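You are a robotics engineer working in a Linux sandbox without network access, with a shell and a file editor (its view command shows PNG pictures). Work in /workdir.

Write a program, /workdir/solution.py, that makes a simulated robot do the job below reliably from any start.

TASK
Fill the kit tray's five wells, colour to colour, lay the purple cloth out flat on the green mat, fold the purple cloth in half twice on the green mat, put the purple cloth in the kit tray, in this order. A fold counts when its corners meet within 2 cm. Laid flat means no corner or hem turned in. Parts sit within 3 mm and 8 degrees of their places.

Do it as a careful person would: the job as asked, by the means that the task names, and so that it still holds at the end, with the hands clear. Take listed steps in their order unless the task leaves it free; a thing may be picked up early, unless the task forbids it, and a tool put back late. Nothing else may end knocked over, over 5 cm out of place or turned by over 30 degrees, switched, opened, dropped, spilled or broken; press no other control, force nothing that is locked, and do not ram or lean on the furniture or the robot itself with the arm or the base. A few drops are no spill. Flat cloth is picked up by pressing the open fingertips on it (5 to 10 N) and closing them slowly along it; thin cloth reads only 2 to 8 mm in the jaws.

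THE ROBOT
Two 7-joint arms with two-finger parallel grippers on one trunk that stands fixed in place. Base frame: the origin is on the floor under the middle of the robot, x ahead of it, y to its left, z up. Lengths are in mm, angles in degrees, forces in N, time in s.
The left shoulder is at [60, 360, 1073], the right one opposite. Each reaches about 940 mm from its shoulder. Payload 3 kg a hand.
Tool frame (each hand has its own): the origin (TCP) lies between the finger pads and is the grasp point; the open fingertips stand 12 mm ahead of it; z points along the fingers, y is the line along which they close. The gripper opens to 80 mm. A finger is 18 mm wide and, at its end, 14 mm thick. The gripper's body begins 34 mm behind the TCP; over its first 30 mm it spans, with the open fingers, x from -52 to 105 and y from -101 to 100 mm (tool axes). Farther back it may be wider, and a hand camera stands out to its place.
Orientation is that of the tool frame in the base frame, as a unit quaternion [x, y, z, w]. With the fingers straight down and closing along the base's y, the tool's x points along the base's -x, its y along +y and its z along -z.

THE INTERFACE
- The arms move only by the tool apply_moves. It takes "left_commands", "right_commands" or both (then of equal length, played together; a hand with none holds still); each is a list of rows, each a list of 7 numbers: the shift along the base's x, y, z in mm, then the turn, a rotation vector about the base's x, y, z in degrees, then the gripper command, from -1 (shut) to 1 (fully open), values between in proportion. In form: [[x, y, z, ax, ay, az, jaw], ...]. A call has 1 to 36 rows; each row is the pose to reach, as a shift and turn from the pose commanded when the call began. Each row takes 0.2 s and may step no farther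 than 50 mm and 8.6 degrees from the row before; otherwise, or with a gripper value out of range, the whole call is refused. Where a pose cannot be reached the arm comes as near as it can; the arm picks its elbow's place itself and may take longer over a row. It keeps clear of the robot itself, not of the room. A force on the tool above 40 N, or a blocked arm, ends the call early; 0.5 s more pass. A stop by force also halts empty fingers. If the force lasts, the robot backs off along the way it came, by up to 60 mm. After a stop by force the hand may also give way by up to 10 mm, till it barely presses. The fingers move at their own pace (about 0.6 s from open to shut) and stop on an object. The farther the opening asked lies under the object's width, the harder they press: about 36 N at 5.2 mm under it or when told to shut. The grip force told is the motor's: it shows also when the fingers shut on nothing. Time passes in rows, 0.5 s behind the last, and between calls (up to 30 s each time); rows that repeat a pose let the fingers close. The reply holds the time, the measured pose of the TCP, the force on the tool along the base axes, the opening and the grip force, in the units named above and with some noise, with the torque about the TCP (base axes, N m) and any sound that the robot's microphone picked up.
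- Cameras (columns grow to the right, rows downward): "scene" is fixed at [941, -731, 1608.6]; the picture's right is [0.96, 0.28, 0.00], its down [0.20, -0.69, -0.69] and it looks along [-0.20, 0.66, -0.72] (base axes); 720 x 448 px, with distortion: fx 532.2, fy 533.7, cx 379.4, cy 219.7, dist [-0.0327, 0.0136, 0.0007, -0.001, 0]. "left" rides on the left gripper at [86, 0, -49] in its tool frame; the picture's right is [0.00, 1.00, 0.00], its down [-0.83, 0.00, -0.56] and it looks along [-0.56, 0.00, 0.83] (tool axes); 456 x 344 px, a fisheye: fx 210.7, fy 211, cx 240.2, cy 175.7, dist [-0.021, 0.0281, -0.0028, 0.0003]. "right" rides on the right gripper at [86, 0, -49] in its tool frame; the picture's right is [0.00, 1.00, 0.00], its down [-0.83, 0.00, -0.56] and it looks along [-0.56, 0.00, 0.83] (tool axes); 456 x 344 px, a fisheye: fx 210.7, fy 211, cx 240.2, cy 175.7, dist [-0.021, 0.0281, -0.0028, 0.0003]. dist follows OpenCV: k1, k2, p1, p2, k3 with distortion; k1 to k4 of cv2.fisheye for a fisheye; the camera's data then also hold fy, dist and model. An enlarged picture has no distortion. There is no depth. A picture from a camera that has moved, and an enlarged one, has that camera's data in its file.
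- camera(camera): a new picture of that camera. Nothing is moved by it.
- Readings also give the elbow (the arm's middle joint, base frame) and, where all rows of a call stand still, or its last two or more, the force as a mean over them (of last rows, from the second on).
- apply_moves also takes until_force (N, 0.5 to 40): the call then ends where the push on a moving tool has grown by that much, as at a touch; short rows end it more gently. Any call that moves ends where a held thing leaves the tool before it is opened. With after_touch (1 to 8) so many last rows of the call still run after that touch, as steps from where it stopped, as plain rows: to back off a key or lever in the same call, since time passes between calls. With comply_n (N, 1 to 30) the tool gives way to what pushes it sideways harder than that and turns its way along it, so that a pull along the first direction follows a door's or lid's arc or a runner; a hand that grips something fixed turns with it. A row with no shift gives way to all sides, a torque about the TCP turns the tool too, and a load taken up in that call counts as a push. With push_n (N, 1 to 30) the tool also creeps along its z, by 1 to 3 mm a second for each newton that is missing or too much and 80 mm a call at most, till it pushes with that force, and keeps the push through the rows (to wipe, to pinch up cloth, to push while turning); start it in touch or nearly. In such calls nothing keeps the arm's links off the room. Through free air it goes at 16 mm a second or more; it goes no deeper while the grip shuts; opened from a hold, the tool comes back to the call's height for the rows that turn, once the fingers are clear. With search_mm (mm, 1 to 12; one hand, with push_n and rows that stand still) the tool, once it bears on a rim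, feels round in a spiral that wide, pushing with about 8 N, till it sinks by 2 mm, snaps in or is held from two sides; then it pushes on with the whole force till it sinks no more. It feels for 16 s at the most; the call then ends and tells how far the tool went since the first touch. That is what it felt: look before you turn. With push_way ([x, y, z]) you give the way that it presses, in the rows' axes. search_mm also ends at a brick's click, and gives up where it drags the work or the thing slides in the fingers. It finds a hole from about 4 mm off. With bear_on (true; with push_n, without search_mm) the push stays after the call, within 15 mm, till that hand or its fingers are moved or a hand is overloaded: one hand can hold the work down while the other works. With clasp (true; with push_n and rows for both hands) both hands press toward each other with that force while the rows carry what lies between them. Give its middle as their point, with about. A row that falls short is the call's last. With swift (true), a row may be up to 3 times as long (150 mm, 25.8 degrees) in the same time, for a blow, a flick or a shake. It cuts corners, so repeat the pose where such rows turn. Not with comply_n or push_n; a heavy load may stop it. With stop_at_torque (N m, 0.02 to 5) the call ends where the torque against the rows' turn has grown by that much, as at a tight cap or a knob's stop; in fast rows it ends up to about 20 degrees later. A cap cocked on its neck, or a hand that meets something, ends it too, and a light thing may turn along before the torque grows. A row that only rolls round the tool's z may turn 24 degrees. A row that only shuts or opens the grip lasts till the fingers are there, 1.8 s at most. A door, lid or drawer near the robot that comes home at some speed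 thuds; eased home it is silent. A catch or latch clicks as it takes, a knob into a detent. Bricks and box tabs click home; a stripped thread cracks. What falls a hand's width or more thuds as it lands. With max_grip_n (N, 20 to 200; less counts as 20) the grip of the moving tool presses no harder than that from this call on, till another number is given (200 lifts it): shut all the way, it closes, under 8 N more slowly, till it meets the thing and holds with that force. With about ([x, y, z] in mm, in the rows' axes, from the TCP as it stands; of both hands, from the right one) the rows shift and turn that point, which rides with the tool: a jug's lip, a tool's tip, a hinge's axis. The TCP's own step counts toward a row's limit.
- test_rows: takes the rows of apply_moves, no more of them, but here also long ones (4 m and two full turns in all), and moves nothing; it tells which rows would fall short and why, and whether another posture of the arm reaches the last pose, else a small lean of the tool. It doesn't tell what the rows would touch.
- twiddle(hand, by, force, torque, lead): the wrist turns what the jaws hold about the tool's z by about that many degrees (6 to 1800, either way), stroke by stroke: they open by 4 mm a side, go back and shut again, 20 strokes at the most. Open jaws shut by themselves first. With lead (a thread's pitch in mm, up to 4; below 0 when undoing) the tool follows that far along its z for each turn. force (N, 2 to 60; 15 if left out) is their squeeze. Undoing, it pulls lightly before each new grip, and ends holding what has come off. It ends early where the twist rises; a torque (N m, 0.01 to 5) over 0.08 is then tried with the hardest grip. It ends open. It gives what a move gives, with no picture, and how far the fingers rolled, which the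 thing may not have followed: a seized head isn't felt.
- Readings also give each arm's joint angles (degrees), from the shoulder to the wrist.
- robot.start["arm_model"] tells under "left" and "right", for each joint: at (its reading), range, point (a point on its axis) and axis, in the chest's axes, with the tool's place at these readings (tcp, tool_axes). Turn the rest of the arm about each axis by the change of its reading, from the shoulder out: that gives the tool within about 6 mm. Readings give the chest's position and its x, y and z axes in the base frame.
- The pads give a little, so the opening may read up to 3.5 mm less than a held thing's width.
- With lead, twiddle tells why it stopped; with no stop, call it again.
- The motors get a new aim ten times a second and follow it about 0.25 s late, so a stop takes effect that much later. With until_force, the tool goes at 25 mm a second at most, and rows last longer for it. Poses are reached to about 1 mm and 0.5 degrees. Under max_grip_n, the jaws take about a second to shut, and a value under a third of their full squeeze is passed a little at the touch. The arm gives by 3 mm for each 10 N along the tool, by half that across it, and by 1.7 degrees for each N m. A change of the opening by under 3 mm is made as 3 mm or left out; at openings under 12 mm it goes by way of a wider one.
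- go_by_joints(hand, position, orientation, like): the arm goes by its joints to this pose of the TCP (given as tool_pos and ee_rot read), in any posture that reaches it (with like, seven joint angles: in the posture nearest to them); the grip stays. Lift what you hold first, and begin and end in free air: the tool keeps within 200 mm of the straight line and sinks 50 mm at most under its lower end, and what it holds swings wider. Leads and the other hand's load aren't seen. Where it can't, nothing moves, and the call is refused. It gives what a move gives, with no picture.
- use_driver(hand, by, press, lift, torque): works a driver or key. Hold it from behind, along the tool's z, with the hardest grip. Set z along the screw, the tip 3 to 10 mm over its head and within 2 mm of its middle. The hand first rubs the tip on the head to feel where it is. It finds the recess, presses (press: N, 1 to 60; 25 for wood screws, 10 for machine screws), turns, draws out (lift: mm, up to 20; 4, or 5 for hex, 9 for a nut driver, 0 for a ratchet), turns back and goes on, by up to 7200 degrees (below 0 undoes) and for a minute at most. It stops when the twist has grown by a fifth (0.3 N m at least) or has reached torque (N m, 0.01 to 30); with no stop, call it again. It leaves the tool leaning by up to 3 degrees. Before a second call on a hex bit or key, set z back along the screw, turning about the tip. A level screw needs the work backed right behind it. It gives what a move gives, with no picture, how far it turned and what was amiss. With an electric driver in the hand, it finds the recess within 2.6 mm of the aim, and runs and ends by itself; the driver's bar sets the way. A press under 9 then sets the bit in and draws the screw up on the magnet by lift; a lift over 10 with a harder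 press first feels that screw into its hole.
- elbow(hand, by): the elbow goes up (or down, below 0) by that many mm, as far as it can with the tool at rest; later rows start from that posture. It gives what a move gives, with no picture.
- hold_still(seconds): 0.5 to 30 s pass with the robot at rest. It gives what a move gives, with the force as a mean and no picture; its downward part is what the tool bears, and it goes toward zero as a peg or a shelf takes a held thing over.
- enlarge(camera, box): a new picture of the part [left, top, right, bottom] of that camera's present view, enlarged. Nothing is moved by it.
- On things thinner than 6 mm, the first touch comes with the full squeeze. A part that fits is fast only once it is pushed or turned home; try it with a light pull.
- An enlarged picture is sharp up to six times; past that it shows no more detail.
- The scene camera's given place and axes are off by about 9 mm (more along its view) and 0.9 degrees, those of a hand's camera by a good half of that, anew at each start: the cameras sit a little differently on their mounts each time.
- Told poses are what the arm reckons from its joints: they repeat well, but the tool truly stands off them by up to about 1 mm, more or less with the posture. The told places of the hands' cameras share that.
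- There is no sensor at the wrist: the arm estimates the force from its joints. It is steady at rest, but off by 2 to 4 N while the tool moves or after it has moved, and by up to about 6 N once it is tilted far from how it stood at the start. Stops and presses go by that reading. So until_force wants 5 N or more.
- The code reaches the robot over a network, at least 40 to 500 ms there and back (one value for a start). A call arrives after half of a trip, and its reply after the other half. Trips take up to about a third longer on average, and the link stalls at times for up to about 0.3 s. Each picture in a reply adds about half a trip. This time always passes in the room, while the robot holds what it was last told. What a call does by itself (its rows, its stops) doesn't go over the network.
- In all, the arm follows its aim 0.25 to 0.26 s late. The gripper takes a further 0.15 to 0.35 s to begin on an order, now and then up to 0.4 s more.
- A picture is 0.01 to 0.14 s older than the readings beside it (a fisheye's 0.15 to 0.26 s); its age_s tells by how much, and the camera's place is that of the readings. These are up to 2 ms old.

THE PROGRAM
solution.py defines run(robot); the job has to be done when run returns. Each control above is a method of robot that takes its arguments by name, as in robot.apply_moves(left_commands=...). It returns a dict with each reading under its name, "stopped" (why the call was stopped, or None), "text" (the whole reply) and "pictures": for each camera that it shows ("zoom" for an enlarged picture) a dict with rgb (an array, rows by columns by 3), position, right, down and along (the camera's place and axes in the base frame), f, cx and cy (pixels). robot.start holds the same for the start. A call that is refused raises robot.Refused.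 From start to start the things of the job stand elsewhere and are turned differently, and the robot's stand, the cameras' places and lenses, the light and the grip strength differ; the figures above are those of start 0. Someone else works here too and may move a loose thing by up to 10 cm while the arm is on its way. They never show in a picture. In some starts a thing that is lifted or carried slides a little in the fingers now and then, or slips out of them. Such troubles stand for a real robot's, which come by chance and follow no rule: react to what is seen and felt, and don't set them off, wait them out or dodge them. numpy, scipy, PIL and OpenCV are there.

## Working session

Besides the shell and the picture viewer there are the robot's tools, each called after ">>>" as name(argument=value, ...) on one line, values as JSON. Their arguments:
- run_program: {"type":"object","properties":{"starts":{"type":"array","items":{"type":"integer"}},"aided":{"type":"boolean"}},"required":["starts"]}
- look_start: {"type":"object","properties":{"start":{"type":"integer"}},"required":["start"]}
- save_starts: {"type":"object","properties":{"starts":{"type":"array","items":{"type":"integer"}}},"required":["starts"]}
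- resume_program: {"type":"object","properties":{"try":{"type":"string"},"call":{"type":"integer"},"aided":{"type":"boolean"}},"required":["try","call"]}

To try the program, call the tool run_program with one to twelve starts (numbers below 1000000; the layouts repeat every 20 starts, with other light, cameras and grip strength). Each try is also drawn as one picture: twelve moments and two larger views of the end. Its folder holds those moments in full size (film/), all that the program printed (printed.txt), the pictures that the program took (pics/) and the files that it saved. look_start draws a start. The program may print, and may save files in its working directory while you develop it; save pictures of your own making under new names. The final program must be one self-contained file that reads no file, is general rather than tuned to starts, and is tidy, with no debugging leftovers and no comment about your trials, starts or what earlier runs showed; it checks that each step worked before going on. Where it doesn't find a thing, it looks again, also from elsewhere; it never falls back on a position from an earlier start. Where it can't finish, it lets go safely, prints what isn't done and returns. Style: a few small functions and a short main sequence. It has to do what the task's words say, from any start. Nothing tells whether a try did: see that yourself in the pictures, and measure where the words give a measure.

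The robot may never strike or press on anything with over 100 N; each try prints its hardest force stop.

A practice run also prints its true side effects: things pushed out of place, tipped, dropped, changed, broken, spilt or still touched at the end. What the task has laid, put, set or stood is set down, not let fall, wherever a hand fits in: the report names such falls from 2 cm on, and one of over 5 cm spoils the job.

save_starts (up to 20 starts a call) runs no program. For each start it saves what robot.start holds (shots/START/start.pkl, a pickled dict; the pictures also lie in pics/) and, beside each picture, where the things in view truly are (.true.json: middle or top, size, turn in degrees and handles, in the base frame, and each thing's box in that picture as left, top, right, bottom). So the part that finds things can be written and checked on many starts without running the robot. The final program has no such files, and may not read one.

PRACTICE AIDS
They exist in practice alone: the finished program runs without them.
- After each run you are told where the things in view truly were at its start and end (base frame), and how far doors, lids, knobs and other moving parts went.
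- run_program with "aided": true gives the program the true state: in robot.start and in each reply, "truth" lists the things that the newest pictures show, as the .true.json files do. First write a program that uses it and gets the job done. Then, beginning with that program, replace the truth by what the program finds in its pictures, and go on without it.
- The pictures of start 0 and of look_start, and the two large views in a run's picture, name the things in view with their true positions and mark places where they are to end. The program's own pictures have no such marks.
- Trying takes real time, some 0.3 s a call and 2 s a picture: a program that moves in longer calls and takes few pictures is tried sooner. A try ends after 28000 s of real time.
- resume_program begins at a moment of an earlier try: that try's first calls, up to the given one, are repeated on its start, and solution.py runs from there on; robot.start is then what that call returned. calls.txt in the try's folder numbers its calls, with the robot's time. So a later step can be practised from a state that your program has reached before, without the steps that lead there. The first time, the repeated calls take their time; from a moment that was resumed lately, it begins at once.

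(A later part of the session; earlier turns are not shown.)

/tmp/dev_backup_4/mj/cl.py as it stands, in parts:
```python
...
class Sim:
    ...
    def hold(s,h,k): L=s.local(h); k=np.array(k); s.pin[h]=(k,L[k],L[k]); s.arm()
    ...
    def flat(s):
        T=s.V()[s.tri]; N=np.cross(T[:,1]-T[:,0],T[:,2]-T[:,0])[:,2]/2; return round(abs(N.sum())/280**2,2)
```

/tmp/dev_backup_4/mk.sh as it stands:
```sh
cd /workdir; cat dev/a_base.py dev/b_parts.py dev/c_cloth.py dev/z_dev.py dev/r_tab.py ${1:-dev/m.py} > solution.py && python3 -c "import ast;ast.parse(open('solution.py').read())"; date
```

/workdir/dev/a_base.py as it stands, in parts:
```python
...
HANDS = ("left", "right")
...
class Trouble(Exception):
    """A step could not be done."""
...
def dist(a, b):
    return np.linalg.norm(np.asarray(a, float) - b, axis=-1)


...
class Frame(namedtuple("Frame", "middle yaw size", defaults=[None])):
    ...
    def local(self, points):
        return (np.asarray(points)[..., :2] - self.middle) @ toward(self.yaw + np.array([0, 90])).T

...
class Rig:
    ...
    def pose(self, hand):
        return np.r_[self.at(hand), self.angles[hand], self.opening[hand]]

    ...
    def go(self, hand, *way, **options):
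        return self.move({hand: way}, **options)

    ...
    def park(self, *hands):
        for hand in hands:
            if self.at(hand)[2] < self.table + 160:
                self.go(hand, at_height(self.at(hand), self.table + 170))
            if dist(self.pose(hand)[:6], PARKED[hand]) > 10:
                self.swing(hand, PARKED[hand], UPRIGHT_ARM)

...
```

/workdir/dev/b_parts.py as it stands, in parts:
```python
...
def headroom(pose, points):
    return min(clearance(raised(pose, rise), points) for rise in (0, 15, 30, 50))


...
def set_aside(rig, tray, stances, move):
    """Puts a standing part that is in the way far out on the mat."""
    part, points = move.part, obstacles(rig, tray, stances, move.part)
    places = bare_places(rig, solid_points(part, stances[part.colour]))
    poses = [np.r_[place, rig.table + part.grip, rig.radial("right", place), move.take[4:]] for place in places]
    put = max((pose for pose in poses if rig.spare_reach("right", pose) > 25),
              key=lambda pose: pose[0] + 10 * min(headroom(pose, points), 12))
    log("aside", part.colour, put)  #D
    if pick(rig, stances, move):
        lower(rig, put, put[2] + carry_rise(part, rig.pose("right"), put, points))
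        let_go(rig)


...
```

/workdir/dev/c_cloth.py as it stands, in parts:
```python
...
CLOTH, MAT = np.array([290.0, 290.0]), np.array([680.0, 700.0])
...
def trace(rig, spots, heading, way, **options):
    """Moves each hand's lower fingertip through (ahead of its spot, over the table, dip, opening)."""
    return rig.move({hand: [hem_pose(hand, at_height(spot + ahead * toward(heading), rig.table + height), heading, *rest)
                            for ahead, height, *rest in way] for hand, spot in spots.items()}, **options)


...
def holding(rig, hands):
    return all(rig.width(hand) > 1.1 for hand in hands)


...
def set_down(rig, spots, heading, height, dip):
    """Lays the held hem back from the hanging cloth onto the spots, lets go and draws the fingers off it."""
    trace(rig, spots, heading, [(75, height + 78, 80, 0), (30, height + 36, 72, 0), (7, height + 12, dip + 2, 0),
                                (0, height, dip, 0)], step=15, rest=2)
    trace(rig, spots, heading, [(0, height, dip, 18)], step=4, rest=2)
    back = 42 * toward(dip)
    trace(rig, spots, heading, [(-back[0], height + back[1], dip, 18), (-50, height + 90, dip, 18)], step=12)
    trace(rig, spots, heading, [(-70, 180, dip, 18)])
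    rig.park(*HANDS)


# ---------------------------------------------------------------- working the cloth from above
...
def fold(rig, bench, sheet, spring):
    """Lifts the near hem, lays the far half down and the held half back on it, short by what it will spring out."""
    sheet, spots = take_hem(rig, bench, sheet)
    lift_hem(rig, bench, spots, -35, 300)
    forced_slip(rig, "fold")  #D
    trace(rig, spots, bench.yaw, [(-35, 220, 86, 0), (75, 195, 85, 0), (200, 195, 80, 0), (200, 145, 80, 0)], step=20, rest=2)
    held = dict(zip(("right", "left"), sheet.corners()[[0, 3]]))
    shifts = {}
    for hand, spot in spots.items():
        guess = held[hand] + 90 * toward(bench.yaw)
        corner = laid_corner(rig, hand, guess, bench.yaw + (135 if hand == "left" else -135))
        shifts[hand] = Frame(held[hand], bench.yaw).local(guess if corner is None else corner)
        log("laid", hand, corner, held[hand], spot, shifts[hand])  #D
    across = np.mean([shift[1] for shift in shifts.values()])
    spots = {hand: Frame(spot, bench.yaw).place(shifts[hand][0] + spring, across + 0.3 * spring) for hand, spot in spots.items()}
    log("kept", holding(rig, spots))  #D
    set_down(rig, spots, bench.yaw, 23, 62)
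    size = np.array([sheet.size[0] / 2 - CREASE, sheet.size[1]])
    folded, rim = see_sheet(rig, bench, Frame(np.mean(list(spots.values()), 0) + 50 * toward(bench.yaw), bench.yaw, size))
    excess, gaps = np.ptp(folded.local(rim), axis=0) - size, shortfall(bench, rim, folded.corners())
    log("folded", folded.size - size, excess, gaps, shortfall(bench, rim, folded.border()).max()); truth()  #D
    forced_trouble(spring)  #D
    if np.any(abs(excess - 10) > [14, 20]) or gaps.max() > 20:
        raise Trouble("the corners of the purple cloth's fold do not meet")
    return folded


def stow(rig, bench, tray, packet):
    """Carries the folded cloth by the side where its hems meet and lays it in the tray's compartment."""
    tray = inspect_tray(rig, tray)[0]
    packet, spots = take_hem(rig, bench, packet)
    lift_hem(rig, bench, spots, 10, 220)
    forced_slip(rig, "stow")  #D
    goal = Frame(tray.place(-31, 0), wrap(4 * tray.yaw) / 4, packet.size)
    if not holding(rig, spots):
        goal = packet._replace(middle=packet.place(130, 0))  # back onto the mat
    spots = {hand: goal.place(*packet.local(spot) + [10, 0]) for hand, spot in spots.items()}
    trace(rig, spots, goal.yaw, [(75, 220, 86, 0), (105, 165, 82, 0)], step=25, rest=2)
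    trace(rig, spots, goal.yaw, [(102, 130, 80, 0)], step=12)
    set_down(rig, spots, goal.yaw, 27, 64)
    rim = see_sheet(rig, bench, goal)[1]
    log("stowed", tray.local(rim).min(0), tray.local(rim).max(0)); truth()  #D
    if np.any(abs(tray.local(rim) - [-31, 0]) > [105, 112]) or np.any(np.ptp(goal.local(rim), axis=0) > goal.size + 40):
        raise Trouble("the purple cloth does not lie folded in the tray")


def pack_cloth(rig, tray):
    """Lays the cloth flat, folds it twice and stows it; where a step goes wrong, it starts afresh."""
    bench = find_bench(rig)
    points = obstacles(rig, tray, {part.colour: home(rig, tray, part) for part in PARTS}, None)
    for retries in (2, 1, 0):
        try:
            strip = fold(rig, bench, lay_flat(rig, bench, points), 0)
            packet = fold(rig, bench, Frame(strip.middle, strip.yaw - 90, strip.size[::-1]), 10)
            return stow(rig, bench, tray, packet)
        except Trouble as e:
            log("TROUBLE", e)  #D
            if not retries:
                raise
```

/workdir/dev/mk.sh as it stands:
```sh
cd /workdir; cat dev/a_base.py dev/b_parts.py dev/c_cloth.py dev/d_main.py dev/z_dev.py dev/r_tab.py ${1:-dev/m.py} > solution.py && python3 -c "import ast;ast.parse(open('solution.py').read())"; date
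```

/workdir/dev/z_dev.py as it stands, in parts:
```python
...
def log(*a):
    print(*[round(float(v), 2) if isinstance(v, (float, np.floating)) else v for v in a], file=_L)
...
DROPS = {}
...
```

View /workdir/dev/s.png

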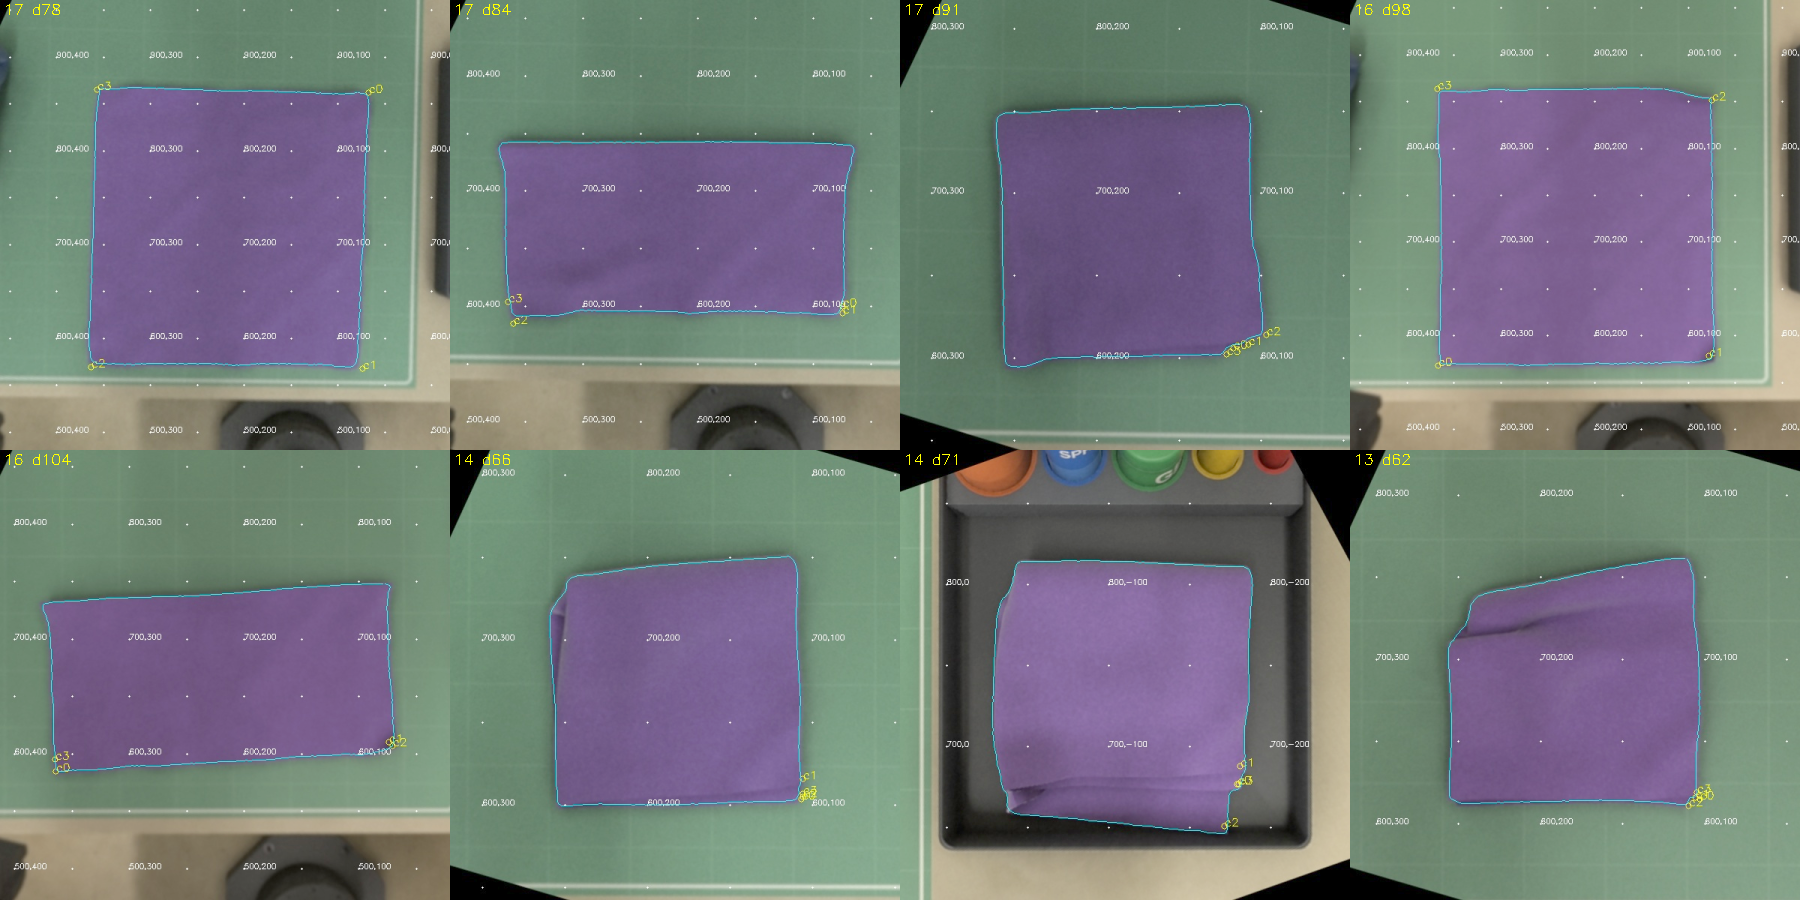

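```bash
cd /workdir && cat > dev/fstat.py <<'E'
"usage: fstat.py RUNPREFIX... -> corner errors (held minus laid) of every fold and stow"
import sys,glob,re,numpy as np
np.set_printoptions(precision=0,suppress=True,linewidth=220)
A={1:[],2:[],3:[]}
for pre in sys.argv[1:]:
  for run in sorted(glob.glob(f'runs/{pre}*')):
    L=open(run+'/log.txt').read().split('\n'); flat=None; stage=0; laid=[]; order=None
    for i,l in enumerate(L):
        def T():
            t=L[i+1]
            if not t.startswith('TRUTH'): return None,0
            m=re.match(r'TRUTH (\[\[.*?\]\]) (\S+)',t); return np.array(eval(m[1]),float),float(m[2])
        if l.startswith('flat?'): flat,_=T(); stage=0; laid=[]
        if l.startswith('laid'): laid.append(np.array(l.split('[')[-1].strip('] ').split(),float))
        if l.startswith('kept False') or l.startswith('SLIPPED'): flat=None
        if flat is None: continue
        if l.startswith('folded'):
            c,top=T(); stage+=1
            if stage==1:
                near=np.argsort(flat[:,0])[:2]; far=np.argsort(flat[:,0])[2:]
                nr,nl=near[np.argsort(flat[near,1])]; fr,fl=far[np.argsort(flat[far,1])]
                e=np.r_[c[nl]-c[fl],c[nr]-c[fr]]; A[1].append(e)
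                row=f'{run[5:]:12s} F1 L{e[:2]} R{e[3:5]} z{top-740:.0f} laid{np.r_[laid[0],laid[1]]}'
            else:
                # layers bottom to top after the second fold
                e=np.r_[c[nl]-c[nr],c[fl]-c[fr]]; A[2].append(e)
                g=max(np.linalg.norm(a-b) for a in c for b in c)
                row+=f' | F2 in{e[:2]} out{e[3:5]} max{g:.0f} z{top-740:.0f} laid{np.r_[laid[2],laid[3]]}'
        if l.startswith('stowed') and stage==2:
            c,top=T(); g=max(np.linalg.norm(a-b) for a in c for b in c)
            e=np.r_[c[nr]-c[fr],c[nl]-c[fr],c[fl]-c[fr]]; A[3].append(e)
            ext=[np.array(x.split(),float) for x in re.findall(r'\[(.*?)\]',l)]
            print(row,f'| ST {e[:2]}{e[3:5]}{e[6:8]} max{g:.0f} z{top-740:.0f} ext{ext[1]-ext[0]}'); row=None
        if l.startswith('TROUBLE') and stage and row: print(row,'TROUBLE'); row=None
np.set_printoptions(precision=1)
for k in A:
    if A[k]: print(k,len(A[k]),'mean',np.mean(A[k],0),'sd',np.std(A[k],0))
E
python3 dev/fstat.py 056 060 | sed 's/\. / /g; s/\.\]/]/g; s/  */ /g; s/\[ /[/g'
```

```text
056_start1 F1 L[1 3] R[-4 5] z16 laid[89 20 68 19] | F2 in[-5 2] out[2 -4] max9 z20 laid[87 -18 100 -9] | ST [4 -5][8 -4][6 -3] max10 z22 ext[160 163]
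056_start10 F1 L[-2 0] R[-1 0] z10 laid[86 -2 91 -5] | F2 in[1 2] out[3 -1] max8 z17 laid[95 -18 108 -17] | ST [2 -2][12 -2][7 1] max14 z22 ext[158 161]
056_start2 F1 L[-5 -3] R[-2 0] z13 laid[92 2 91 -0] | F2 in[2 1] out[0 1] max6 z17 laid[98 -16 109 -14] | ST [-1 -2][10 -1][5 3] max12 z23 ext[154 161]
056_start4 F1 L[-1 -3] R[0 -2] z12 laid[99 12 84 7] | F2 in[0 1] out[-4 1] max10 z16 laid[97 -9 103 -9] | ST [-1 -1][8 0][2 3] max13 z21 ext[155 161]
056_start5 F1 L[-2 0] R[0 0] z11 laid[88 -1 97 -1] | F2 in[1 3] out[1 1] max7 z18 laid[91 -16 107 -11] | ST [-1 -3][9 1][5 3] max12 z21 ext[156 163]
056_start6 F1 L[-1 0] R[0 1] z11 laid[91 9 84 8] | F2 in[-2 2] out[-2 2] max8 z18 laid[99 -15 109 -11] | ST [-1 -1][8 1][3 5] max11 z21 ext[156 163]
056_start7 F1 L[-3 -2] R[7 -1] z11 laid[89 16 81 11] | F2 in[1 -2] out[-1 0] max8 z17 laid[96 -16 110 -15] | ST [-1 -1][10 -3][4 1] max13 z21 ext[157 163]
056_start9 F1 L[-2 0] R[-2 0] z11 laid[91 5 89 -1] | F2 in[3 1] out[0 1] max8 z17 laid[96 -9 106 -12] | ST [-1 -1][11 0][6 3] max14 z22 ext[156 159]
060_start12 F1 L[-1 -1] R[-1 0] z10 laid[89 6 90 1] TROUBLE
060_start12 F1 L[-5 1] R[-9 -2] z16 laid[96 2 97 2] | F2 in[0 3] out[-1 -6] max10 z23 laid[85 -16 104 -14] | ST [-3 -8][6 -6][1 -5] max12 z18 ext[153 159]
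060_start13 F1 L[-8 -8] R[-8 -3] z16 laid[94 -4 99 -9] | F2 in[4 2] out[-5 4] max9 z40 laid[106 -5 112 -5] TROUBLE
060_start13 F1 L[-6 -5] R[2 6] z14 laid[97 -7 107 -8] | F2 in[-2 1] out[-9 7] max11 z26 laid[93 -11 101 -6] | ST [0 -1][7 2][-1 6] max10 z36 ext[153 160]
060_start14 F1 L[-4 -11] R[1 -4] z14 laid[84 -13 102 -17] | F2 in[11 0] out[-3 1] max14 z35 laid[94 -10 101 -10] | ST [-26 9][11 -1][0 1] max38 z37 ext[169 160]
060_start16 F1 L[-10 -1] R[3 3] z18 laid[90 -7 106 -8] | F2 in[-2 2] out[-2 3] max12 z22 laid[95 -11 109 -8] | ST [0 -3][8 0][2 6] max13 z21 ext[154 161]
060_start17 F1 L[-19 -5] R[-6 0] z15 laid[99 -4 95 -3] | F2 in[6 -11] out[-4 4] max27 z26 laid[92 -11 104 -10] | ST [-1 -8][16 -23][3 4] max30 z30 ext[156 168]
1 18 mean [-4.3 -2.2 3.4 -1.2 -0.1 2.9] sd [4.7 3.3 1.7 4 2.6 4.1]
2 16 mean [1.2 0.2 7.1 -1.9 1.1 1.1] sd [3.6 3.3 2.2 3 3 1.2]
3 13 mean [-2.3 -2.1 -1.5 9.5 -2.8 4.6 3.3 2.2 1.3] sd [7 4 2.3 2.5 6.2 2.6 2.4 3.1 0.7]
```

```bash
cd /workdir && python3 - <<'E'
import glob,re
for run in sorted(glob.glob('runs/*')):
    try: L=open(run+'/log.txt').read().split('\n')
    except: continue
    last='';n=0;right=False
    for i,l in enumerate(L):
        if l.startswith('plan'): last=l.split()[1]; right=False
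        if l.startswith('BENCH'): last='cloth'
        if l.startswith('righting'): right=True; n+=1
        if 'left the tool' in l:
            prev=[x for x in L[:i] if x.startswith('#') and 'apply_moves' in x][-1]
            print(run,last,right,re.search(r't=\S+',l)[0],re.search(r'\w:\[.*?\]',l)[0],re.search(r' w\S+ g\S+',prev)[0],re.search(r'\w:\[.*?\]',prev)[0],re.search(r'row \d+',l)[0])
E
grep -c . /dev/null; grep -l '^righting' runs/*/log.txt | while read f; do grep -B6 '^righting' $f | grep '^plan' | awk -v f=$f '{print $2}' ; done | sort | uniq -c
```

```text
runs/038_start0  False t=545.7 r:[612.0, 87.9, 755.7]  w69.0 g0.0 r:[611.3, 86.2, 755.2] row 14
runs/054_start14 cloth False t=318.5 l:[720.7, 160.4, 806.7]  w0.0 g1.3 l:[731.0, 148.5, 754.5] row 4
runs/055_start0 green False t=64.1 r:[615.2, -17.5, 858.8]  w35.6 g21.7 r:[600.1, -8.3, 779.0] row 5
runs/055_start13 orange False t=112.2 r:[589.7, -299.9, 895.6]  w39.2 g24.6 r:[583.5, -306.4, 786.5] row 6
runs/057_start1 green False t=82.8 r:[661.8, -50.7, 859.9]  w35.5 g21.7 r:[583.8, -11.3, 779.9] row 7
runs/057_start2 blue False t=170.6 r:[625.6, -91.4, 857.3]  w29.3 g22.4 r:[616.6, -91.4, 806.9] row 5
runs/057_start3 yellow False t=213.2 r:[597.7, -219.8, 860.6]  w23.1 g23.0 r:[597.7, -220.7, 811.6] row 5
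runs/057_start3 yellow False t=247.6 r:[630.4, -213.2, 860.8]  w23.0 g23.2 r:[598.1, -221.1, 811.4] row 4
runs/059_start3 yellow True t=536.0 r:[628.1, 102.0, 856.3]  w22.4 g23.1 r:[627.1, 102.5, 758.1] row 6
runs/059_start3 yellow True t=590.2 r:[626.8, 102.4, 847.4]  w22.4 g22.5 r:[627.0, 102.4, 757.5] row 5
runs/060_start13 orange False t=111.5 r:[616.1, -266.6, 897.4]  w38.8 g24.5 r:[583.6, -305.6, 787.0] row 7
runs/060_start16 cloth False t=981.0 l:[671.8, 238.2, 802.4]  w1.6 g2.7 l:[660.8, 233.4, 754.8] row 4
0
      6 blue
      1 green
      3 orange
     39 red
      7 yellow
```

```bash
cd /workdir && python3 - <<'E'
p='dev/b_parts.py'; s=open(p).read()
def rep(a,b,cnt=1):
    global s
    assert s.count(a)==cnt,(s.count(a),a)
    s=s.replace(a,b)
rep('key=lambda pose: pose[0] + 10 * min(headroom(pose, points), 12))','key=lambda pose: dist(pose[:2], places[0]) + 10 * min(headroom(pose, points), 12))')
open(p,'w').write(s)
p='dev/c_cloth.py'; s=open(p).read()
rep('''    log("kept", holding(rig, spots))  #D
    set_down(rig, spots, bench.yaw, 23, 62)
''','''    log("kept", holding(rig, spots))  #D
    if not set_down(rig, spots, bench.yaw, 23, 62):
        raise Trouble("the purple cloth slipped out of a hand")
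''')
rep('''    """Lays the held hem back from the hanging cloth onto the spots, lets go and draws the fingers off it."""''',
    '''    """Lays the held hem back from the hanging cloth onto the spots and lets go. Tells whether the hands kept hold."""''')
rep('''    trace(rig, spots, heading, [(0, height, dip, 18)], step=4, rest=2)
''','''    kept = holding(rig, spots)
    trace(rig, spots, heading, [(0, height, dip, 18)], step=4, rest=2)
''')
rep('''    trace(rig, spots, heading, [(-70, 180, dip, 18)])
    rig.park(*HANDS)
''','''    trace(rig, spots, heading, [(-70, 180, dip, 18)])
    rig.park(*HANDS)
    return kept
''')
rep('''    set_down(rig, spots, goal.yaw, 27, 64)
''','''    if not set_down(rig, spots, goal.yaw, 27, 64):
        raise Trouble("the purple cloth slipped out of a hand")
''')
rep('np.any(np.ptp(goal.local(rim), axis=0) > goal.size + 40)','np.any(np.ptp(goal.local(rim), axis=0) > CLOTH / 2 + 23)')
rep('strip.size[::-1]), 10)','strip.size[::-1]), 7)')
open(p,'w').write(s)
E
cat > dev/m_cloth.py <<'E'
def rehearse():
    global PARTS_ONLY
    DROPS.update({7: dict(green=(0.25, 0, 30), red=(0.3, 0, 15))}.get(START, {}))
    PARTS_ONLY = bool(DROPS)
    log("REHEARSE", START, DROPS, TROUBLES, SLIPS)
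E
sh dev/mk.sh dev/m_cloth.py; python3 dev/names.py
```

```text
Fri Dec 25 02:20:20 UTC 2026
undefined set() unused {'pickle', 'resume', 'run', '__init__', '__getattr__'}
```

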